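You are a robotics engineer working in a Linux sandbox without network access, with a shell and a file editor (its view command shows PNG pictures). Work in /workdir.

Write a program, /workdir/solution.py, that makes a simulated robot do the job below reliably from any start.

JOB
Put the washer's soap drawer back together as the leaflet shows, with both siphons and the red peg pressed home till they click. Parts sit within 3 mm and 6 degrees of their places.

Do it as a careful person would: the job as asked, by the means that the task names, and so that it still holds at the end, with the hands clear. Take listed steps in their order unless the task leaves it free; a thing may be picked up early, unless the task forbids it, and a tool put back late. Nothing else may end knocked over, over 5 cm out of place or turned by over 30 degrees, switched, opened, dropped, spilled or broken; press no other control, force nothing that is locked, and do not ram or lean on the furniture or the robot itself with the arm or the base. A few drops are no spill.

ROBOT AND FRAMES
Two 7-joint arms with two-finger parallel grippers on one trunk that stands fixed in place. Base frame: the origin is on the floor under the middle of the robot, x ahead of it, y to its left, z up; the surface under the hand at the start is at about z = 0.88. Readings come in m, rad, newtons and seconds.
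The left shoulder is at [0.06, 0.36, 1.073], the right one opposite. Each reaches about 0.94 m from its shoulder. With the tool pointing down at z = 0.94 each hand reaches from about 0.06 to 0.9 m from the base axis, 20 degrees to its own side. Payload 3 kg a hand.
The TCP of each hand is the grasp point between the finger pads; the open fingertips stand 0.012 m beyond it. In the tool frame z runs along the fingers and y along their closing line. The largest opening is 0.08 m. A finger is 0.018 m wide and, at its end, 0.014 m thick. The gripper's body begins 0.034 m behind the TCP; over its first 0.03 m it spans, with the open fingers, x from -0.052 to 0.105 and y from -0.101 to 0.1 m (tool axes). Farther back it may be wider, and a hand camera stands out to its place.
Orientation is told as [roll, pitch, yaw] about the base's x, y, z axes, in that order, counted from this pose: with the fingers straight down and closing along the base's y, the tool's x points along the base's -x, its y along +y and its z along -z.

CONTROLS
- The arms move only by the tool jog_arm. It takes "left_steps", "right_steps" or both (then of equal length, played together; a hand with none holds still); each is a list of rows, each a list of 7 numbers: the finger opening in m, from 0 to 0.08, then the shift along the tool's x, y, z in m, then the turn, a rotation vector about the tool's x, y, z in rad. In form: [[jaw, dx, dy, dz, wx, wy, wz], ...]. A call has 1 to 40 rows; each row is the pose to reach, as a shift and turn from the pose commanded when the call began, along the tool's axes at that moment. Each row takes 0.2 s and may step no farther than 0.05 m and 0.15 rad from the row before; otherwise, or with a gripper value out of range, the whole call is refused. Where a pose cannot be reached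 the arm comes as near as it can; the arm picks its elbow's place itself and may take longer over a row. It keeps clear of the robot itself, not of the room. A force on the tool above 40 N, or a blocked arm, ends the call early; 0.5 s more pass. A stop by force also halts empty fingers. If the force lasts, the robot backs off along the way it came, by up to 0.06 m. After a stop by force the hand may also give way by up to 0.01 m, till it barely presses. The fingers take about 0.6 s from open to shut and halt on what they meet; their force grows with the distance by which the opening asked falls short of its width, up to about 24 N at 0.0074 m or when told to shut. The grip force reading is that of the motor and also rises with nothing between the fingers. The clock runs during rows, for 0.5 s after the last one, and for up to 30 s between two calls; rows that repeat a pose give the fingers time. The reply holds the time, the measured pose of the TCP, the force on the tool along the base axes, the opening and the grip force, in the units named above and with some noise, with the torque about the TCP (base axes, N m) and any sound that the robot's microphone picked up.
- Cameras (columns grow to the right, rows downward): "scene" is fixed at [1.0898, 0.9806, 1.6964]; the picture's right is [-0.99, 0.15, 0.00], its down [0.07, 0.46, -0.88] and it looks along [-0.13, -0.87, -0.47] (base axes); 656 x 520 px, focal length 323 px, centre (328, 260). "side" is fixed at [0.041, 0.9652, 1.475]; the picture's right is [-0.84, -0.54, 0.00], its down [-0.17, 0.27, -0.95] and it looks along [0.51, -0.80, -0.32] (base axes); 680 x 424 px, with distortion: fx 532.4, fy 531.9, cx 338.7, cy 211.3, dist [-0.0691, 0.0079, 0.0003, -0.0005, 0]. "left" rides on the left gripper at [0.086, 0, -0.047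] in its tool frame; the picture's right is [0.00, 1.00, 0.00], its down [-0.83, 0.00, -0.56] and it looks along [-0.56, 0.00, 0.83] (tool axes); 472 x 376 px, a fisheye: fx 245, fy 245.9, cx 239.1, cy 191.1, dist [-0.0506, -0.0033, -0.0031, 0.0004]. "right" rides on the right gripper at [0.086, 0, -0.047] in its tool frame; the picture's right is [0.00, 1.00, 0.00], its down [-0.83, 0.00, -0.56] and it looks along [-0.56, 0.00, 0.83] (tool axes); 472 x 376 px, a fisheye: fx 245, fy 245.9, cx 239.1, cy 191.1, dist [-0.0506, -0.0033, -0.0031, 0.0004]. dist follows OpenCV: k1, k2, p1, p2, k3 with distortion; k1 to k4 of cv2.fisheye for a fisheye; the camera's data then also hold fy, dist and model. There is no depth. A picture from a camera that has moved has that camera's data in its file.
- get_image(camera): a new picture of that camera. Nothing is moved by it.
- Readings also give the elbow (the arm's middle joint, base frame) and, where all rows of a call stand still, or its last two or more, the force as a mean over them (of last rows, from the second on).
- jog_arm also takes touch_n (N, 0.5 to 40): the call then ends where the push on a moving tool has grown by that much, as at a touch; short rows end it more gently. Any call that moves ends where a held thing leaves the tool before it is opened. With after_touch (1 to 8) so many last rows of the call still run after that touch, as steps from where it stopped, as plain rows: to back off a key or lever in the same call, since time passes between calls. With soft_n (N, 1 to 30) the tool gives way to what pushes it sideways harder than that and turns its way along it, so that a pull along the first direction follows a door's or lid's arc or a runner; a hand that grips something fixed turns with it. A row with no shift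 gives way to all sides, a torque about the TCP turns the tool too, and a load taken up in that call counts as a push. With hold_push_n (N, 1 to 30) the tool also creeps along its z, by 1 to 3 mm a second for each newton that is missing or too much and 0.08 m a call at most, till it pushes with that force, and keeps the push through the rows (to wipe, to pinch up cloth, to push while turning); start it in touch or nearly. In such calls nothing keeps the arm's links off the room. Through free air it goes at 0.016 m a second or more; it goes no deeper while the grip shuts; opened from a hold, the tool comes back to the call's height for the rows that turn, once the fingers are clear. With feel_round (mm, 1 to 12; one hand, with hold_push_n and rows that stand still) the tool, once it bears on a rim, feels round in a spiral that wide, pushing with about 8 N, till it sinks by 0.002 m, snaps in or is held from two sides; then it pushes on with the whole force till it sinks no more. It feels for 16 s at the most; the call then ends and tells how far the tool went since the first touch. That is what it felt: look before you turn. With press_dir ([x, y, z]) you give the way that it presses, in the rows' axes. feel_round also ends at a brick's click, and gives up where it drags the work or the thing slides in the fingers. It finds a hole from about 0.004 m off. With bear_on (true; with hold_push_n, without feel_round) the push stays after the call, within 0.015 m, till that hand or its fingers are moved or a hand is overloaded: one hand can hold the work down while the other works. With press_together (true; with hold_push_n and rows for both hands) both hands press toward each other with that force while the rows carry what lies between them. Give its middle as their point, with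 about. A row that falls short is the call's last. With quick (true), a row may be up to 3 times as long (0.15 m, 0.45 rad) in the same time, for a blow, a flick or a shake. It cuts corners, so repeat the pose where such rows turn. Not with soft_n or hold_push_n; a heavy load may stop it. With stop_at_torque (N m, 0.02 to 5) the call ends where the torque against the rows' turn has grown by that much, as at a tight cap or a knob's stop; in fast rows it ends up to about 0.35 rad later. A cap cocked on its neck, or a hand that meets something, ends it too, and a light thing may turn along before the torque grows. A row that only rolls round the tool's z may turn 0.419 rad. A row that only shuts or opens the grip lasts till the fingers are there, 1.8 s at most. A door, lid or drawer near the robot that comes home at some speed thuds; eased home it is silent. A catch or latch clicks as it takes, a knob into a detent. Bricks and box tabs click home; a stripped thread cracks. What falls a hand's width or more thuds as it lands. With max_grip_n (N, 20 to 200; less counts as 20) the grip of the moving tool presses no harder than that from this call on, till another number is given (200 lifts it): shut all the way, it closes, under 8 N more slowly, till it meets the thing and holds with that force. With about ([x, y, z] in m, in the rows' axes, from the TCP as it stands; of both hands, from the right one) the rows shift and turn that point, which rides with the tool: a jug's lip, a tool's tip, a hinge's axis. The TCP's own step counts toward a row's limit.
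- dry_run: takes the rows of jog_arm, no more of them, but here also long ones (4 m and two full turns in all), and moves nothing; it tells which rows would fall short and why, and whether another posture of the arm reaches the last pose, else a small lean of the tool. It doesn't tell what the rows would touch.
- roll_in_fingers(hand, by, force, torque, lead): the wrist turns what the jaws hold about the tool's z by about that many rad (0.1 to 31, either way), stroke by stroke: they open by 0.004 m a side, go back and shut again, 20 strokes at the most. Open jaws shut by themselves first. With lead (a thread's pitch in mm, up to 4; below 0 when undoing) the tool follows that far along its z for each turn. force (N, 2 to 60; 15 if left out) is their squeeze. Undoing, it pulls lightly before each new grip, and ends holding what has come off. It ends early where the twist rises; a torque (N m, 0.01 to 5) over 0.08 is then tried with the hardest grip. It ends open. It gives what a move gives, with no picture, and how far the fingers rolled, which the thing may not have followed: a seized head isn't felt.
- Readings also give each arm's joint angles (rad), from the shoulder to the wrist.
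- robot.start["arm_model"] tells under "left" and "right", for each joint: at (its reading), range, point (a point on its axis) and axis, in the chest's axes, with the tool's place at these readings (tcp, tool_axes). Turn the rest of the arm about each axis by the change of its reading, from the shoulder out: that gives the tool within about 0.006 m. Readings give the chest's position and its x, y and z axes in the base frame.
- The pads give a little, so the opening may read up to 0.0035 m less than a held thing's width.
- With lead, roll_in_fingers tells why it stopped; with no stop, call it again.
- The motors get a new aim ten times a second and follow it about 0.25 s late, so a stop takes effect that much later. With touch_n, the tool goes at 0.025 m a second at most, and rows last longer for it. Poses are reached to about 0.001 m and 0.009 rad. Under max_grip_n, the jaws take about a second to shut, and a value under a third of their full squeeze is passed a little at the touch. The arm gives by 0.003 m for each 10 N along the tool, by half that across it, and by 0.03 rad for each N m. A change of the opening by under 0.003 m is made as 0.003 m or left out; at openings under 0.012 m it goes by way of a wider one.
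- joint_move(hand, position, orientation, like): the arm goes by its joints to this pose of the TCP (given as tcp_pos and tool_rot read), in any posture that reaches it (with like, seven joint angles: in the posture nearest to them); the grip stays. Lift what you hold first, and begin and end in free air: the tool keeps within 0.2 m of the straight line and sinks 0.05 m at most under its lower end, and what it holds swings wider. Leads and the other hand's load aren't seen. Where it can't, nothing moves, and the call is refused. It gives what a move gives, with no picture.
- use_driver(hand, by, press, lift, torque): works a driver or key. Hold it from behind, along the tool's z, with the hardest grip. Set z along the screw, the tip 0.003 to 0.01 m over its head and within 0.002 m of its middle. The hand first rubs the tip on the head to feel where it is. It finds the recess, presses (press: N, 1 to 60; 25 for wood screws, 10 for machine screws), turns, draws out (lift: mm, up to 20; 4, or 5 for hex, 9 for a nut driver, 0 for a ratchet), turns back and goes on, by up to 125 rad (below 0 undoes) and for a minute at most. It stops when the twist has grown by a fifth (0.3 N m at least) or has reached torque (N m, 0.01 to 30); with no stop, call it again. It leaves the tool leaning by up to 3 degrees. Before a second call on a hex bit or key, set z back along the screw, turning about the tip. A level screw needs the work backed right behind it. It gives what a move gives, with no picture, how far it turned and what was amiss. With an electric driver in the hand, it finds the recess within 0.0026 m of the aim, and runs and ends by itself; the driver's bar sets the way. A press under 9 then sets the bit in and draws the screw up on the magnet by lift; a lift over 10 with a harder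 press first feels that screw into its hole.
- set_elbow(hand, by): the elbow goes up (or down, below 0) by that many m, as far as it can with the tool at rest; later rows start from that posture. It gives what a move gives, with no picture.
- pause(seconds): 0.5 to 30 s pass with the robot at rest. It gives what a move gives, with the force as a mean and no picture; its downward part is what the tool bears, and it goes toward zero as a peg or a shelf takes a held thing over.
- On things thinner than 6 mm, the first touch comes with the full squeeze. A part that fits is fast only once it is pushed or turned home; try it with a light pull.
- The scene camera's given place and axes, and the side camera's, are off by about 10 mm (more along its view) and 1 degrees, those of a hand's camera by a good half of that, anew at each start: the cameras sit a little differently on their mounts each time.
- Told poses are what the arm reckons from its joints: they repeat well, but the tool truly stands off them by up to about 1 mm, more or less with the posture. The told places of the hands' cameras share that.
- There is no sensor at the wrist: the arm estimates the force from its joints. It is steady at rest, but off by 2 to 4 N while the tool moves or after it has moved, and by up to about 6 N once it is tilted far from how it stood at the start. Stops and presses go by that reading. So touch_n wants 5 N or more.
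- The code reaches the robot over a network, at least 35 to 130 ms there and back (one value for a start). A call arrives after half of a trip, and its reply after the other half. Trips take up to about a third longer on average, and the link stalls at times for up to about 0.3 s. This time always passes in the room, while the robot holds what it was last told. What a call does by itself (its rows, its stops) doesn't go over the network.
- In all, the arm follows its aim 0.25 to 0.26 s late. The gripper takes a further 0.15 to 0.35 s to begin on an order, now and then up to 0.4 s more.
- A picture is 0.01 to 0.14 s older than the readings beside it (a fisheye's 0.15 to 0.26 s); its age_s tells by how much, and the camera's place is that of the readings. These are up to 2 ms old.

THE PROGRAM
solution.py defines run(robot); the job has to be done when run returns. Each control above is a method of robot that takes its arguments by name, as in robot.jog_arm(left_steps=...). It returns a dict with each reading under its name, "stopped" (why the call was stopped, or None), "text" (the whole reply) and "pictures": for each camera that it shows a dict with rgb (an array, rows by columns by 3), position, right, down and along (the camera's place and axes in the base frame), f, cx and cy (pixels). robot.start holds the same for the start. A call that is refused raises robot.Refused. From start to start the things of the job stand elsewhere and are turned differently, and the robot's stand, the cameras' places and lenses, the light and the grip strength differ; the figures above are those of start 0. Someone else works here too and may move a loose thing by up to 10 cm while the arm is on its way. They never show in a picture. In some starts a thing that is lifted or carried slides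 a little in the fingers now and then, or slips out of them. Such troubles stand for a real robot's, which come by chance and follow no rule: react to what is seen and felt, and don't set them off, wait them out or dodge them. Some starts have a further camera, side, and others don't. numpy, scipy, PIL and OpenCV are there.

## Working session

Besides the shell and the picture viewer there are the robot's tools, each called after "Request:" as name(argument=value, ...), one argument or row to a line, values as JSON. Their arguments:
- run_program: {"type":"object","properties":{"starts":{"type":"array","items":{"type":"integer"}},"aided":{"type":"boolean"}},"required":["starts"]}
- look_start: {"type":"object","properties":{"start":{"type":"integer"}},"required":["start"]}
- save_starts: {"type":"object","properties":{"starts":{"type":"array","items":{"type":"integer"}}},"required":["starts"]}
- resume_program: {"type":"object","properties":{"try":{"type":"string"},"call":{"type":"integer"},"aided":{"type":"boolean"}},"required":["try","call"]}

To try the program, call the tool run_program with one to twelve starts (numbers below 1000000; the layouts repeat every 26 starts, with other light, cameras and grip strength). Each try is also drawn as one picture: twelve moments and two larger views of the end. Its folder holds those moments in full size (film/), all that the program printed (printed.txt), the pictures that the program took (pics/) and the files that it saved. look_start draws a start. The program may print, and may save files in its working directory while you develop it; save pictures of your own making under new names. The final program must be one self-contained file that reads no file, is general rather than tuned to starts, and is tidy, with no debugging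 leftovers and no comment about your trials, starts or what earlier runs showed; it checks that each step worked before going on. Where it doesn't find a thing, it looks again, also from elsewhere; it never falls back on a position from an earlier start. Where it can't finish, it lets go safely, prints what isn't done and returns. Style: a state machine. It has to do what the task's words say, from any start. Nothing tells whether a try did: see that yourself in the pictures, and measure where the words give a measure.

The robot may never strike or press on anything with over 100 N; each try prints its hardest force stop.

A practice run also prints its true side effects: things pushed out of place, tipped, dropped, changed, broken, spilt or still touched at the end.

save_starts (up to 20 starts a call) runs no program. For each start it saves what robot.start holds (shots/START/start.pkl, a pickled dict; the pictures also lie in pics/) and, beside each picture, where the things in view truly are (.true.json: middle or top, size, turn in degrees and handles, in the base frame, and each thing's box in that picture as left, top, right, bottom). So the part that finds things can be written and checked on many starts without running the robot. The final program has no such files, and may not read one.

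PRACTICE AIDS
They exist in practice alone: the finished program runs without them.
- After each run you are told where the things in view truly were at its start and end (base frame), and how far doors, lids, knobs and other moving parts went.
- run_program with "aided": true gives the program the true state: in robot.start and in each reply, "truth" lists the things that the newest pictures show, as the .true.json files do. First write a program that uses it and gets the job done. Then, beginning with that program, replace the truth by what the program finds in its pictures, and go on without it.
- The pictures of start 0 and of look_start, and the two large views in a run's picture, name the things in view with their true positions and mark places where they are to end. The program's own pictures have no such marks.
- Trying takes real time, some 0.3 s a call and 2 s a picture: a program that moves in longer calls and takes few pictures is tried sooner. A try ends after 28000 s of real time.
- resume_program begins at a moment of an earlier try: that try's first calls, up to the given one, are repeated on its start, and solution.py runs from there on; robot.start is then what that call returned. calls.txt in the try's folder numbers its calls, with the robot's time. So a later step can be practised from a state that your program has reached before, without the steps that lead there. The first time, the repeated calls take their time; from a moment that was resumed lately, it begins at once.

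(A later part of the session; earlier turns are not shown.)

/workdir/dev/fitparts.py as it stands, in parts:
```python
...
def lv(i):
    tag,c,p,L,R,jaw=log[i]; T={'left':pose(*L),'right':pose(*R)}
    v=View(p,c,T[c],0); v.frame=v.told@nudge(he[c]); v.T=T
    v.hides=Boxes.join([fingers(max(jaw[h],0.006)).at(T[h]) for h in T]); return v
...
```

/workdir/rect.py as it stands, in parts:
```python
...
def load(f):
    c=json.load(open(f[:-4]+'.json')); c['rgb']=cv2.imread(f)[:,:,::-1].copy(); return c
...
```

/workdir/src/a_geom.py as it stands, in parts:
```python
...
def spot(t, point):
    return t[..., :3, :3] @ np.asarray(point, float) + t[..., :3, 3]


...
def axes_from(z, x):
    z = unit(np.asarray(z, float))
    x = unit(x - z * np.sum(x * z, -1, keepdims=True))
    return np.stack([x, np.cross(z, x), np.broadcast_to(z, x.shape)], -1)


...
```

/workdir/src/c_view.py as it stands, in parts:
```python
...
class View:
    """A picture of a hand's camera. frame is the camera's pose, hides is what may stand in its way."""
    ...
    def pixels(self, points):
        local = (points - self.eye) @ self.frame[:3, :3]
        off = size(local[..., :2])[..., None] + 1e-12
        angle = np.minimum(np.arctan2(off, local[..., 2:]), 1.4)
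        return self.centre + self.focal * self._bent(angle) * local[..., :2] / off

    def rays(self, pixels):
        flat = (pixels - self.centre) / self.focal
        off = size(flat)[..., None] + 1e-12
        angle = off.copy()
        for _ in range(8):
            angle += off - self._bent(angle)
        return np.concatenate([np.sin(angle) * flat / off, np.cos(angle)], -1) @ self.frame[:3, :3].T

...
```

View /workdir/v/a.png

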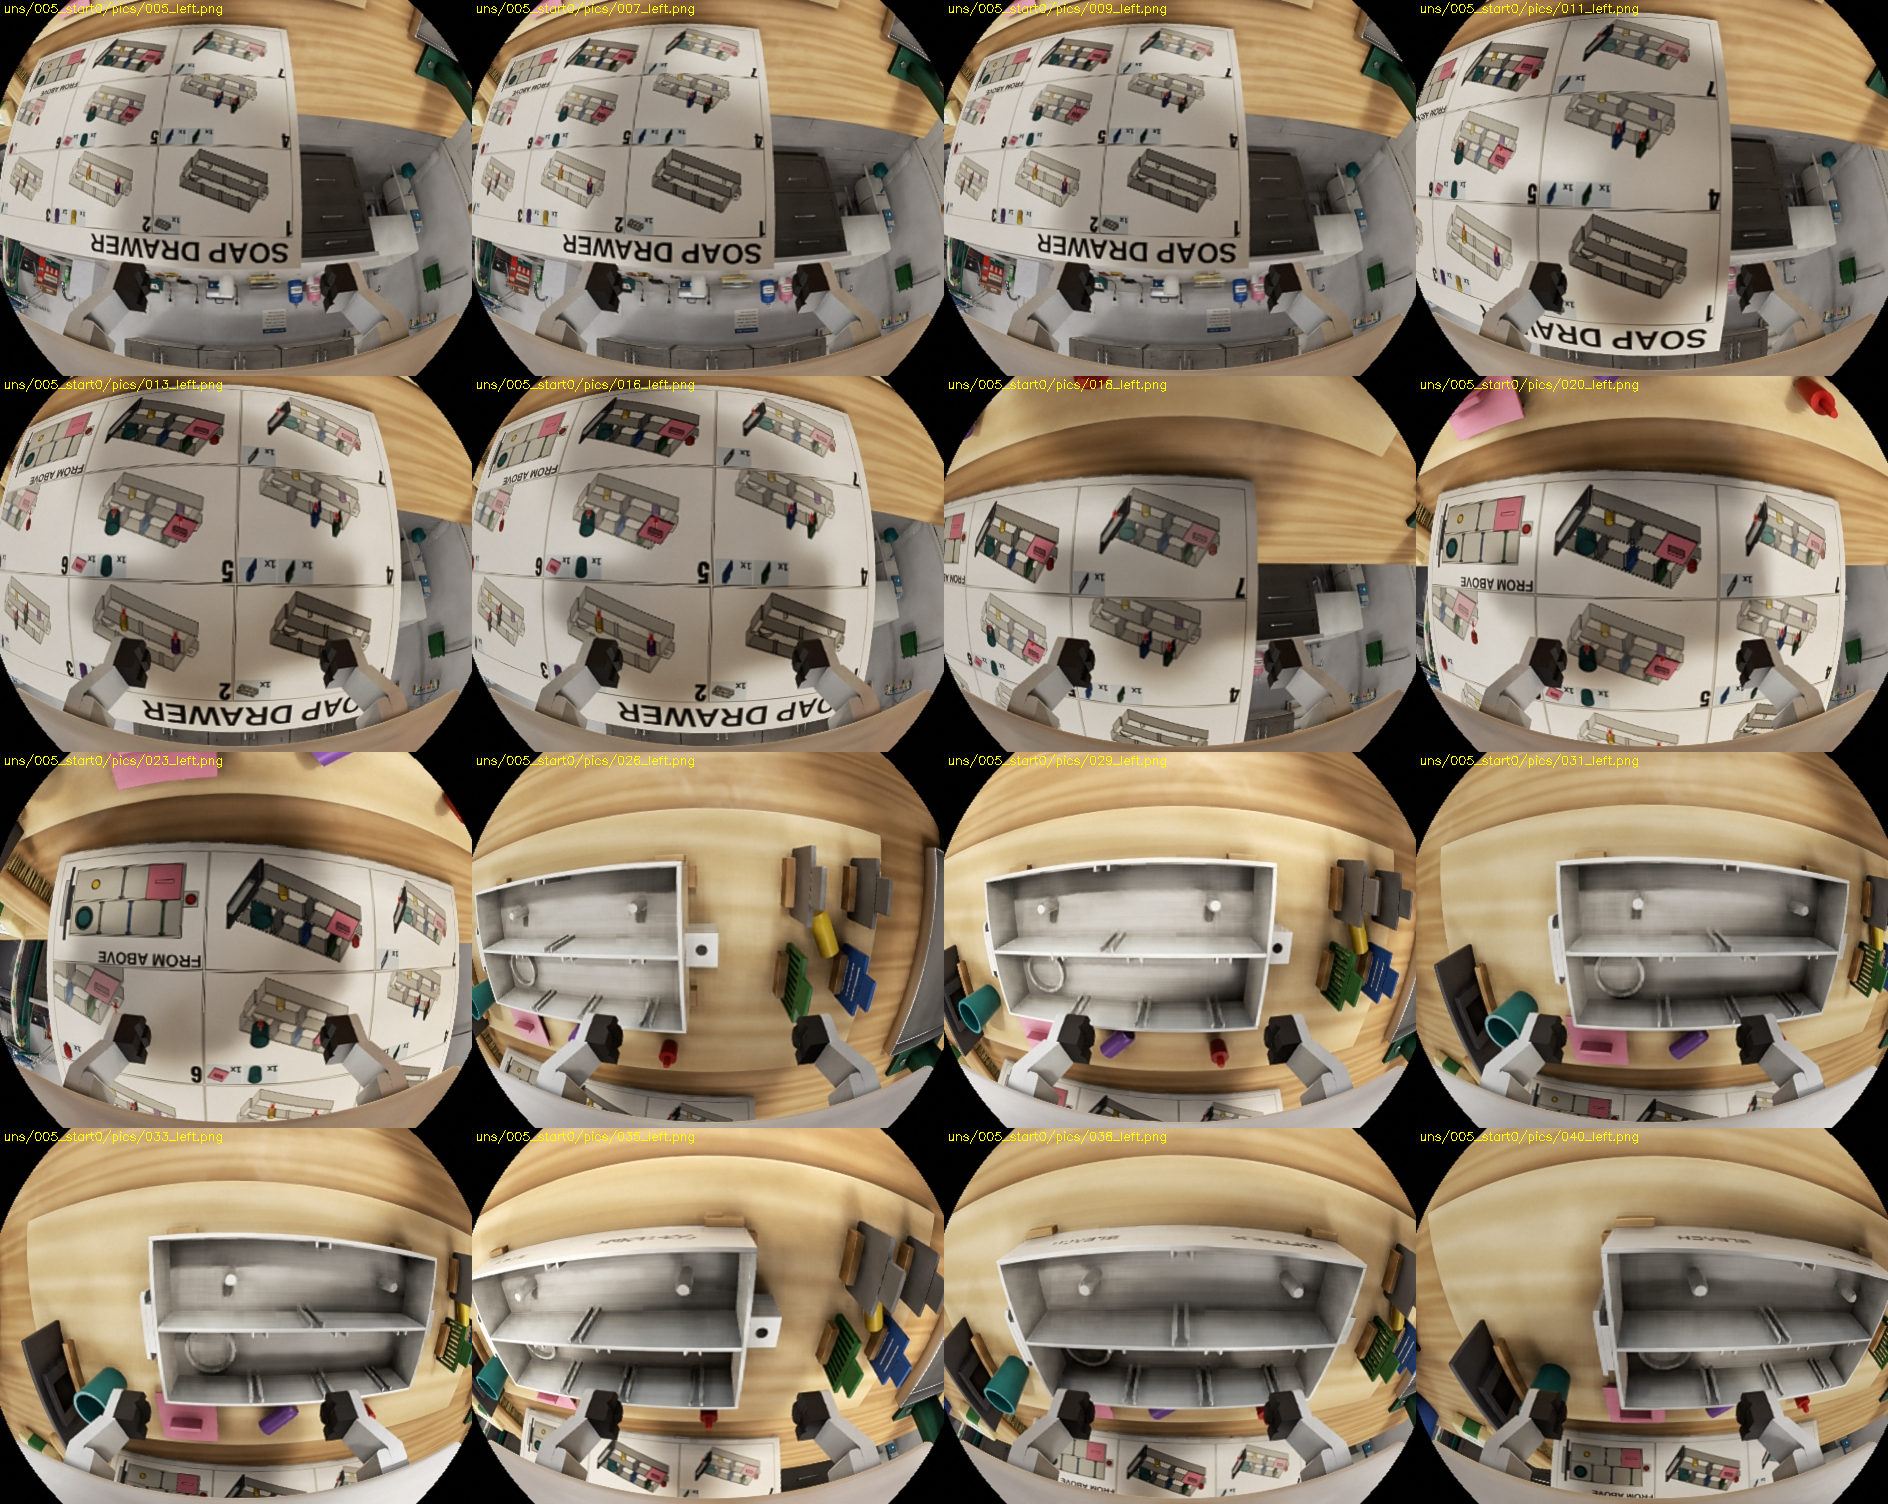

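View /workdir/v/b.png

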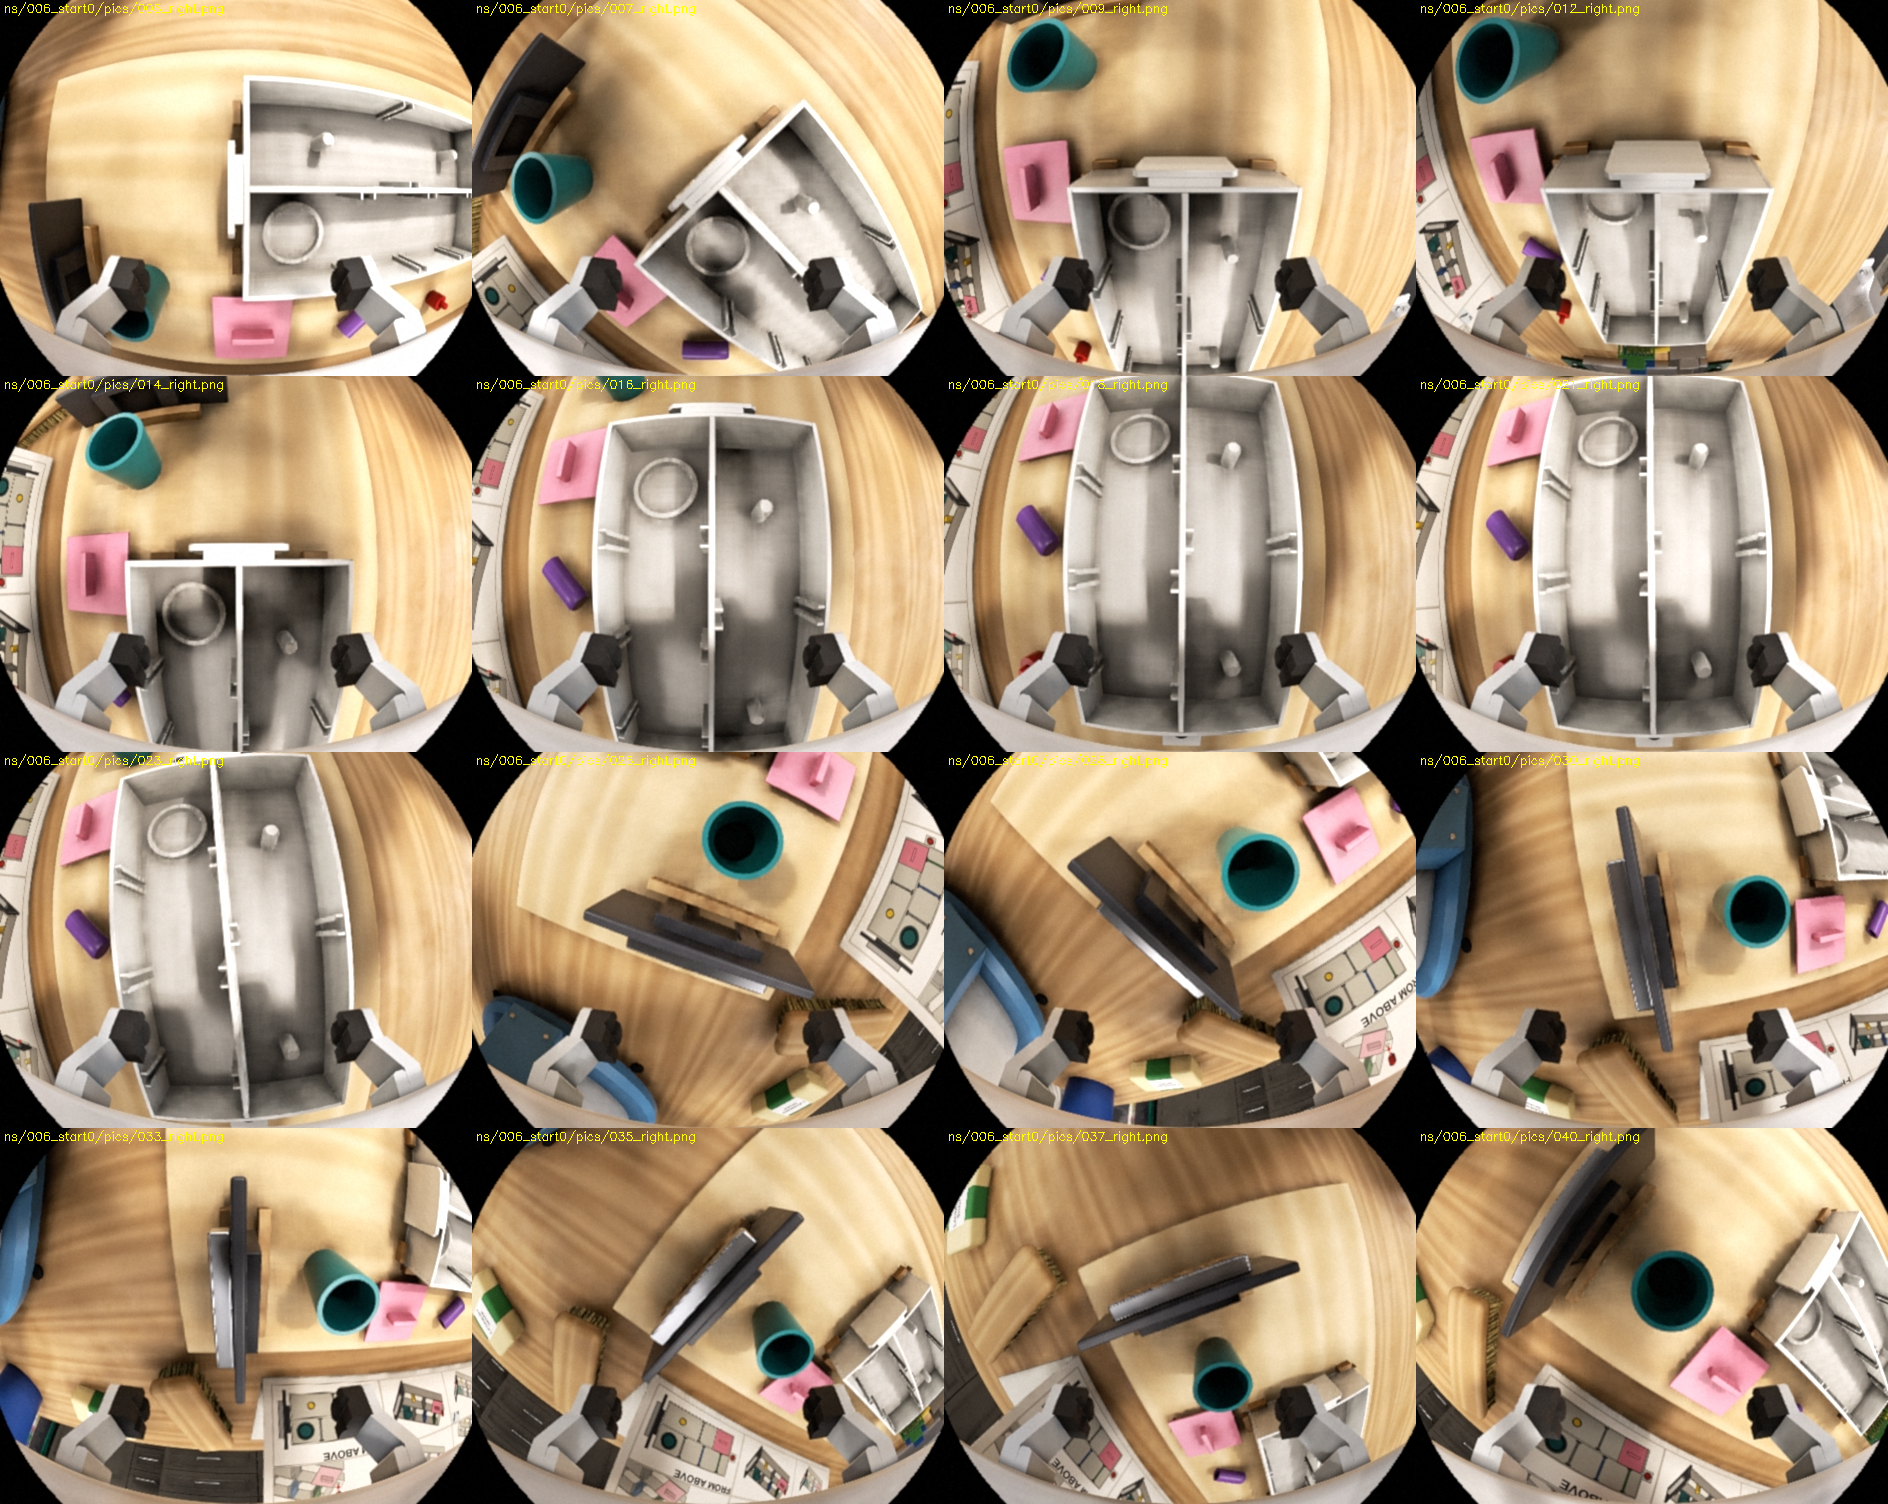

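```bash
cd /workdir; cat dev/rv.py; cat dev/fitbody2.py | head -40; cat > dev/leaf.py <<'E'
import sys; sys.argv=['x']
exec(open('fitparts.py').read().split("if __name__")[0])
f='../runs/005_start0/pics/023_left.png'; p=json.load(open(f[:-4]+'.json')); p['rgb']=cv2.imread(f)
v=View(p,'left',None,0)
# virtual pinhole then homography on the outline of the body in the 'from above' panel
def virt(px,half,n):
    d=v.rays(np.array(px,float)); up=v.rays(np.array(px,float)+[1,0])-d
    A=axes_from(d,up); g=np.linspace(-half,half,n); X,Y=np.meshgrid(g,g)
    P=v.eye+(np.stack([X,Y,np.ones_like(X)],-1)@A.T)
    u=v.pixels(P).astype(np.float32); return cv2.remap(v.rgb,u[...,0],u[...,1],cv2.INTER_CUBIC)
cv2.imwrite('../v/a.png',np.hstack([virt([130,150],.33,900),virt([295,160],.33,900)]))
E
cd dev; python3 leaf.py
```

```text
from fit0 import *
import sys; sys.path.insert(0,'..')
from rect import grid
cal=pickle.load(open('cal1.pkl','rb'))
def view(name):
    f=[k for k in cal if k.endswith(name+'.png')]; f=f[0] if name[:3] in('029','031','033','035','038') and 'left' in name else f[-1]
    v=V(f); v.T=cal[f]; return v
def rv(name,o,u,w,W,H,res,gamma=1,step=0.005):
    v=view(name); u=np.array(u,float); w=np.array(w,float)
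    im=v.plane(T_(np.stack([u,w,np.cross(u,w)],1),o),W,H,res); im=(255*(im/255.)**gamma).astype(np.uint8)
    return grid(im,o,u,w,W,H,res,step)
from fitbody import *
import fitbody
from scipy.sparse import lil_matrix
np.set_printoptions(precision=2,suppress=True,linewidth=150)
he,bp,G=pickle.load(open('cal0.pkl','rb'))
vs=getviews(); Tb=T_(rz(-np.pi/2),(0.655,0,0.889))
keys=[k for k in G if k!='fl']; G['fl']=3
pv=np.zeros((len(vs),6))
for it,rng in enumerate((3,2,2,1.5,1.5,1.5,1.5,1.5)):
    P,Tn,B=model(G); M=[]
    for j,v in enumerate(vs):
        v.T=v.T0@ex(he[v.hand])@ex(pv[j])
        vis=~hidden(B,ap(np.linalg.inv(Tb),v.T[:3,3]),P)
        uv,n,w=measure(v,ap(Tb,P),Tn@Tb[:3,:3].T,rng); w=w*vis; i=np.where(w>0)[0]; M.append((v,i,uv[i],n[i],w[i]))
    nk=len(keys)
    def f(x):
        g=dict(G); g.update({k:x[12+j]*1000 for j,k in enumerate(keys)}); P,_,_=model(g); r=[]; Pw=ap(Tb,P); q=x[12+nk:].reshape(-1,6)
        for j,(v,i,uv,n,w) in enumerate(M):
            o=0 if v.hand=='left' else 6
            r.append(w*((v.proj(Pw[i],v.T0@ex(x[o:o+6])@ex(q[j]))-uv)*n).sum(1))
        r.append((q/np.array([.0005]*3+[.002]*3)*.3).ravel())
        r.append(np.array([(g[k]-G[k])*.05 for k in keys]))
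        return np.concatenate(r)
    x=np.concatenate([he['left'],he['right'],[G[k]/1000 for k in keys],pv.ravel()])
    nres=sum(len(m[1]) for m in M); idx=np.concatenate([np.full(len(m[1]),j) for j,m in enumerate(M)]+[np.repeat(np.arange(len(vs)),6),np.full(nk,-1)])
    for k in range(3):
        r=f(x); J=np.zeros((len(r),len(x)))
        for a in range(12+nk):
            y=x.copy(); y[a]+=1e-6; J[:,a]=(f(y)-r)/1e-6
        for a in range(6):
            y=x.copy(); y[12+nk+a::6]+=1e-6; d=(f(y)-r)/1e-6; m=idx>=0; J[np.where(m)[0],12+nk+a+6*idx[m]]=d[m]
        w=np.ones(len(r)); w[:nres]=1/(1+(r[:nres]/.3)**2)
        x=x-np.linalg.solve(J.T@(J*w[:,None]),J.T@(r*w))
    he['left'],he['right']=x[:12].reshape(2,6); G.update({k:x[12+j]*1000 for j,k in enumerate(keys)}); pv=x[12+nk:].reshape(-1,6)
    print(it,np.median(abs(r[:nres])))
print({k:round(float(v),2) for k,v in G.items()}); print(x[:12].reshape(2,6)*1000)
for v,q in zip(vs,pv): v.T=v.T0@ex(he[v.hand])@ex(q); print(v.f[-13:],q*1000)
pickle.dump({v.f:v.T for v in vs},open('cal1.pkl','wb')); pickle.dump(he,open('he0.pkl','wb'))
```

View /workdir/v/a.png

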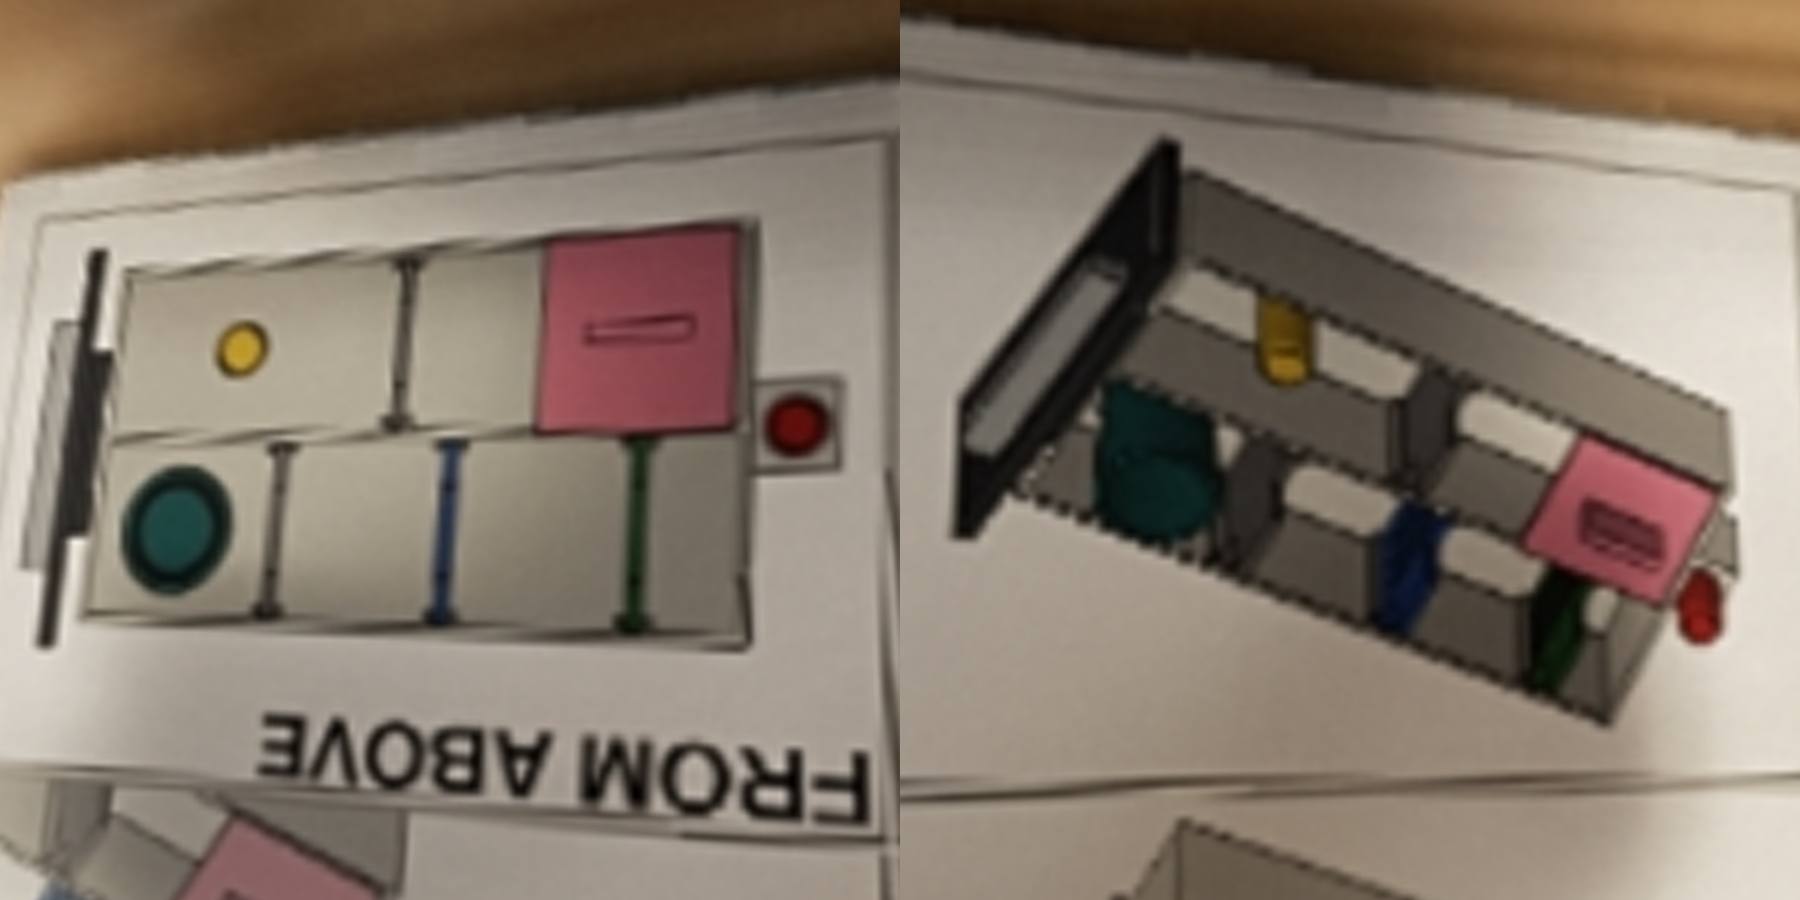

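```bash
cd /workdir; cat > /tmp/h.py <<'E'
import cv2,numpy as np
im=cv2.imread('v/a.png')[:,:900]
src=np.float32([(124,269),(758,217),(747,650),(82,615),(242,349),(796,425),(176,528)]); dst=np.float32([(113,-63),(-113,-63),(-113,63),(113,63),(60,-31),(-125,0),(78,31)])
H,_=cv2.findHomography(src,dst)
print(cv2.perspectiveTransform(src[None],H).round(1))
print(cv2.perspectiveTransform(np.float32([[(546,240),(739,226),(733,433),(534,433),(587,333),(693,325),(401,345),(274,530),(445,530),(635,530),(90,252),(107,252),(38,645),(52,645),(56,322),(22,568),(110,352),(88,535)]]),H).round(1))
E
python3 /tmp/h.py; cat dev/fitbody.py | head -30; cd dev; python3 - <<'E'
import pickle
print(pickle.load(open('cal0.pkl','rb'))[2])
E
```

```text
[[[ 113.2  -63.2]
  [-112.9  -63.1]
  [-113.1   63.1]
  [ 113.    62.4]
  [  59.5  -30.6]
  [-124.9   -0.2]
  [  78.3   31.6]]]
[[[ -47.8  -61.3]
  [-107.5  -60.8]
  [-107.5    1.8]
  [ -47.6    0.7]
  [ -62.7  -30.2]
  [ -94.9  -31. ]
  [  -0.5  -29.3]
  [  40.    31.8]
  [ -20.6   31. ]
  [ -80.3   30.2]
  [ 129.6  -71. ]
  [ 121.8  -70.4]
  [ 130.3   73.6]
  [ 124.2   73.3]
  [ 141.1  -44.6]
  [ 141.8   46.8]
  [ 114.9  -32. ]
  [ 114.6   34.5]]]
from fit0 import *
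G=dict(L=113,W=63,H=46,t=3,tm=3,sl=24,sw=12,sh=30,hx=125,hr=3.8,nw=19,nd=4.5,hw=25,hd=8,th=46,
 p1x=-72,p1y=-30.5,p2x=62,p2y=-30.5,pr=3.8,ph=30,rx=81,ry=30.5,ri=18.5,ro=22,rh=9,fl=3)
def model(g):
    g=type('G',(),{k:v/1000 for k,v in g.items()}); L,W,H,t=g.L,g.W,g.H,g.t; E=[]
    for s in(1,-1):
        E+=[line((-L,s*W,H),(L,s*W,H),50),line((s*L,-W,H),(s*L,W,H),30)]
        E+=[line((-L+.004,s*(W-t),H),(L-.004,s*(W-t),H),50),line((-L+.004,s*g.tm/2,H),(L-.004,s*g.tm/2,H),50)]
        for q in(1,-1):
            E+=[line((q*(L-t),s*.003,H),(q*(L-t),s*(W-.004),H),14),line((q*L,s*W,0.008),(q*L,s*W,H),8)]
        E+=[line((-L+.03,s*W,0),(L-.03,s*W,0),20)]
        E+=[line((-L-g.sl,s*g.sw,g.sh),(-L,s*g.sw,g.sh),8),line((-L-g.sl,s*g.sw,0),(-L-g.sl,s*g.sw,g.sh),8)]
        E+=[line((L+.001,s*g.nw,g.th),(L+g.nd-.001,s*g.nw,g.th),3),line((L+g.nd+.001,s*g.hw,g.th),(L+g.hd-.001,s*g.hw,g.th),3),line((L+g.hd,s*g.hw,0.003),(L+g.hd,s*g.hw,g.th),10),line((L+g.nd,s*(g.nw+.001),g.th),(L+g.nd,s*(g.hw-.001),g.th),3)]
    E+=[line((-L-g.sl,-g.sw,g.sh),(-L-g.sl,g.sw,g.sh),8),circ((-g.hx,0,g.sh),g.hr,14),line((L+g.hd,-g.hw,g.th),(L+g.hd,g.hw,g.th),16)]
    E+=[circ((g.p1x,g.p1y,g.ph),g.pr,12),circ((g.p2x,g.p2y,g.ph),g.pr,12),circ((g.rx,g.ry,g.rh),g.ri,30),circ((g.rx,g.ry,g.rh),g.ro,30)]
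    B=[((-L,W-t,0),(L,W,H)),((-L,-W,0),(L,-W+t,H)),((-L,-g.tm/2,0),(L,g.tm/2,H)),((-L,-W,0),(-L+t,W,H)),((L-t,-W,0),(L,W,H)),((-L,-W,0),(L,W,g.fl)),
       ((-L-g.sl,-g.sw,0),(-L,g.sw,g.sh)),((L,-g.nw,0),(L+g.nd,g.nw,g.th)),((L+g.nd,-g.hw,0),(L+g.hd,g.hw,g.th))]
    return np.vstack([e[0] for e in E]),np.vstack([e[1] for e in E]),B
def getviews():
    fs=sorted(glob.glob('../runs/005_start0/pics/*left.png'))[10:]+sorted(glob.glob('../runs/006_start0/pics/*left.png'))[1:]+sorted(glob.glob('../runs/006_start0/pics/*right.png'))[1:]
    return [V(f) for f in fs]
if __name__=='__main__':
    vs=getviews()
    Tb0=T_(rz(-np.pi/2),(0.655,0,0.889))
    he={'left':np.zeros(6),'right':np.zeros(6)}; bp={'left':np.zeros(6),'right':np.zeros(6)}
    P,Tn,B=model(G)
    # coarse 2D shift per view, then hand-eye
    obs=[]
    for v in vs:
        Pw=ap(Tb0,P); vis=~hidden(B,ap(np.linalg.inv(Tb0),v.T[:3,3]),P); uv=v.proj(Pw); vis&=v.valid(uv)
{'L': np.float64(113.03797442349541), 'W': np.float64(62.940628205199566), 'H': np.float64(44.85078331070643), 't': np.float64(3.138988185354699), 'tm': np.float64(3.11824922625505), 'sl': np.float64(23.814609727023093), 'sw': np.float64(12.966952849304267), 'sh': np.float64(28.960304098259474), 'hx': np.float64(125.04811802043194), 'hr': np.float64(3.9422674087365386), 'nw': np.float64(18.079769619381633), 'nd': np.float64(4.564473507358027), 'hw': np.float64(25.870306358121304), 'hd': np.float64(8.386459845850522), 'th': np.float64(44.66325195186861), 'p1x': np.float64(-74.79988820908095), 'p1y': np.float64(-30.92928825245227), 'p2x': np.float64(60.20700124258028), 'p2y': np.float64(-30.887855886647188), 'pr': np.float64(3.5943644487790953), 'ph': np.float64(28.043778824880683), 'rx': np.float64(78.20943675946071), 'ry': np.float64(31.071644068131505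), 'ri': np.float64(18.299780494856538), 'ro': np.float64(21.557256878252513), 'rh': np.float64(9.93362815038866), 'fl': 3}
```

```bash
cd /workdir/dev; cat > z.py <<'E'
import sys; a=sys.argv[1:]; sys.argv=['x']
exec(open('fitparts.py').read().split("if __name__")[0])
ims=[]
for i in map(int,a[2:]):
    v=lv(i); h='right' if i<17 else 'left'
    c=v.pixels(spot(v.T[h],[0,0,.012])); half=int(a[0]); c=np.clip(c.astype(int),half,np.array([472,376])-half)-half
    im=(255*(v.rgb/255.)**float(a[1])).astype(np.uint8)[c[1]:c[1]+2*half,c[0]:c[0]+2*half]; im=cv2.resize(im,(560,560),interpolation=cv2.INTER_CUBIC); cv2.putText(im,str(i),(4,20),0,.7,(255,255,0),2); ims.append(im)
while len(ims)%3: ims.append(ims[0]*0)
cv2.imwrite('../v/a.png',np.vstack([np.hstack(ims[k:k+3]) for k in range(0,len(ims),3)])[:,:,::-1])
E
python3 z.py 120 0.6 11 12 13 14 15 16; cp ../v/a.png ../v/b.png; python3 z.py 75 0.8 3 4 5 6 7 20 21 26 27
```

```text
(no output)
```

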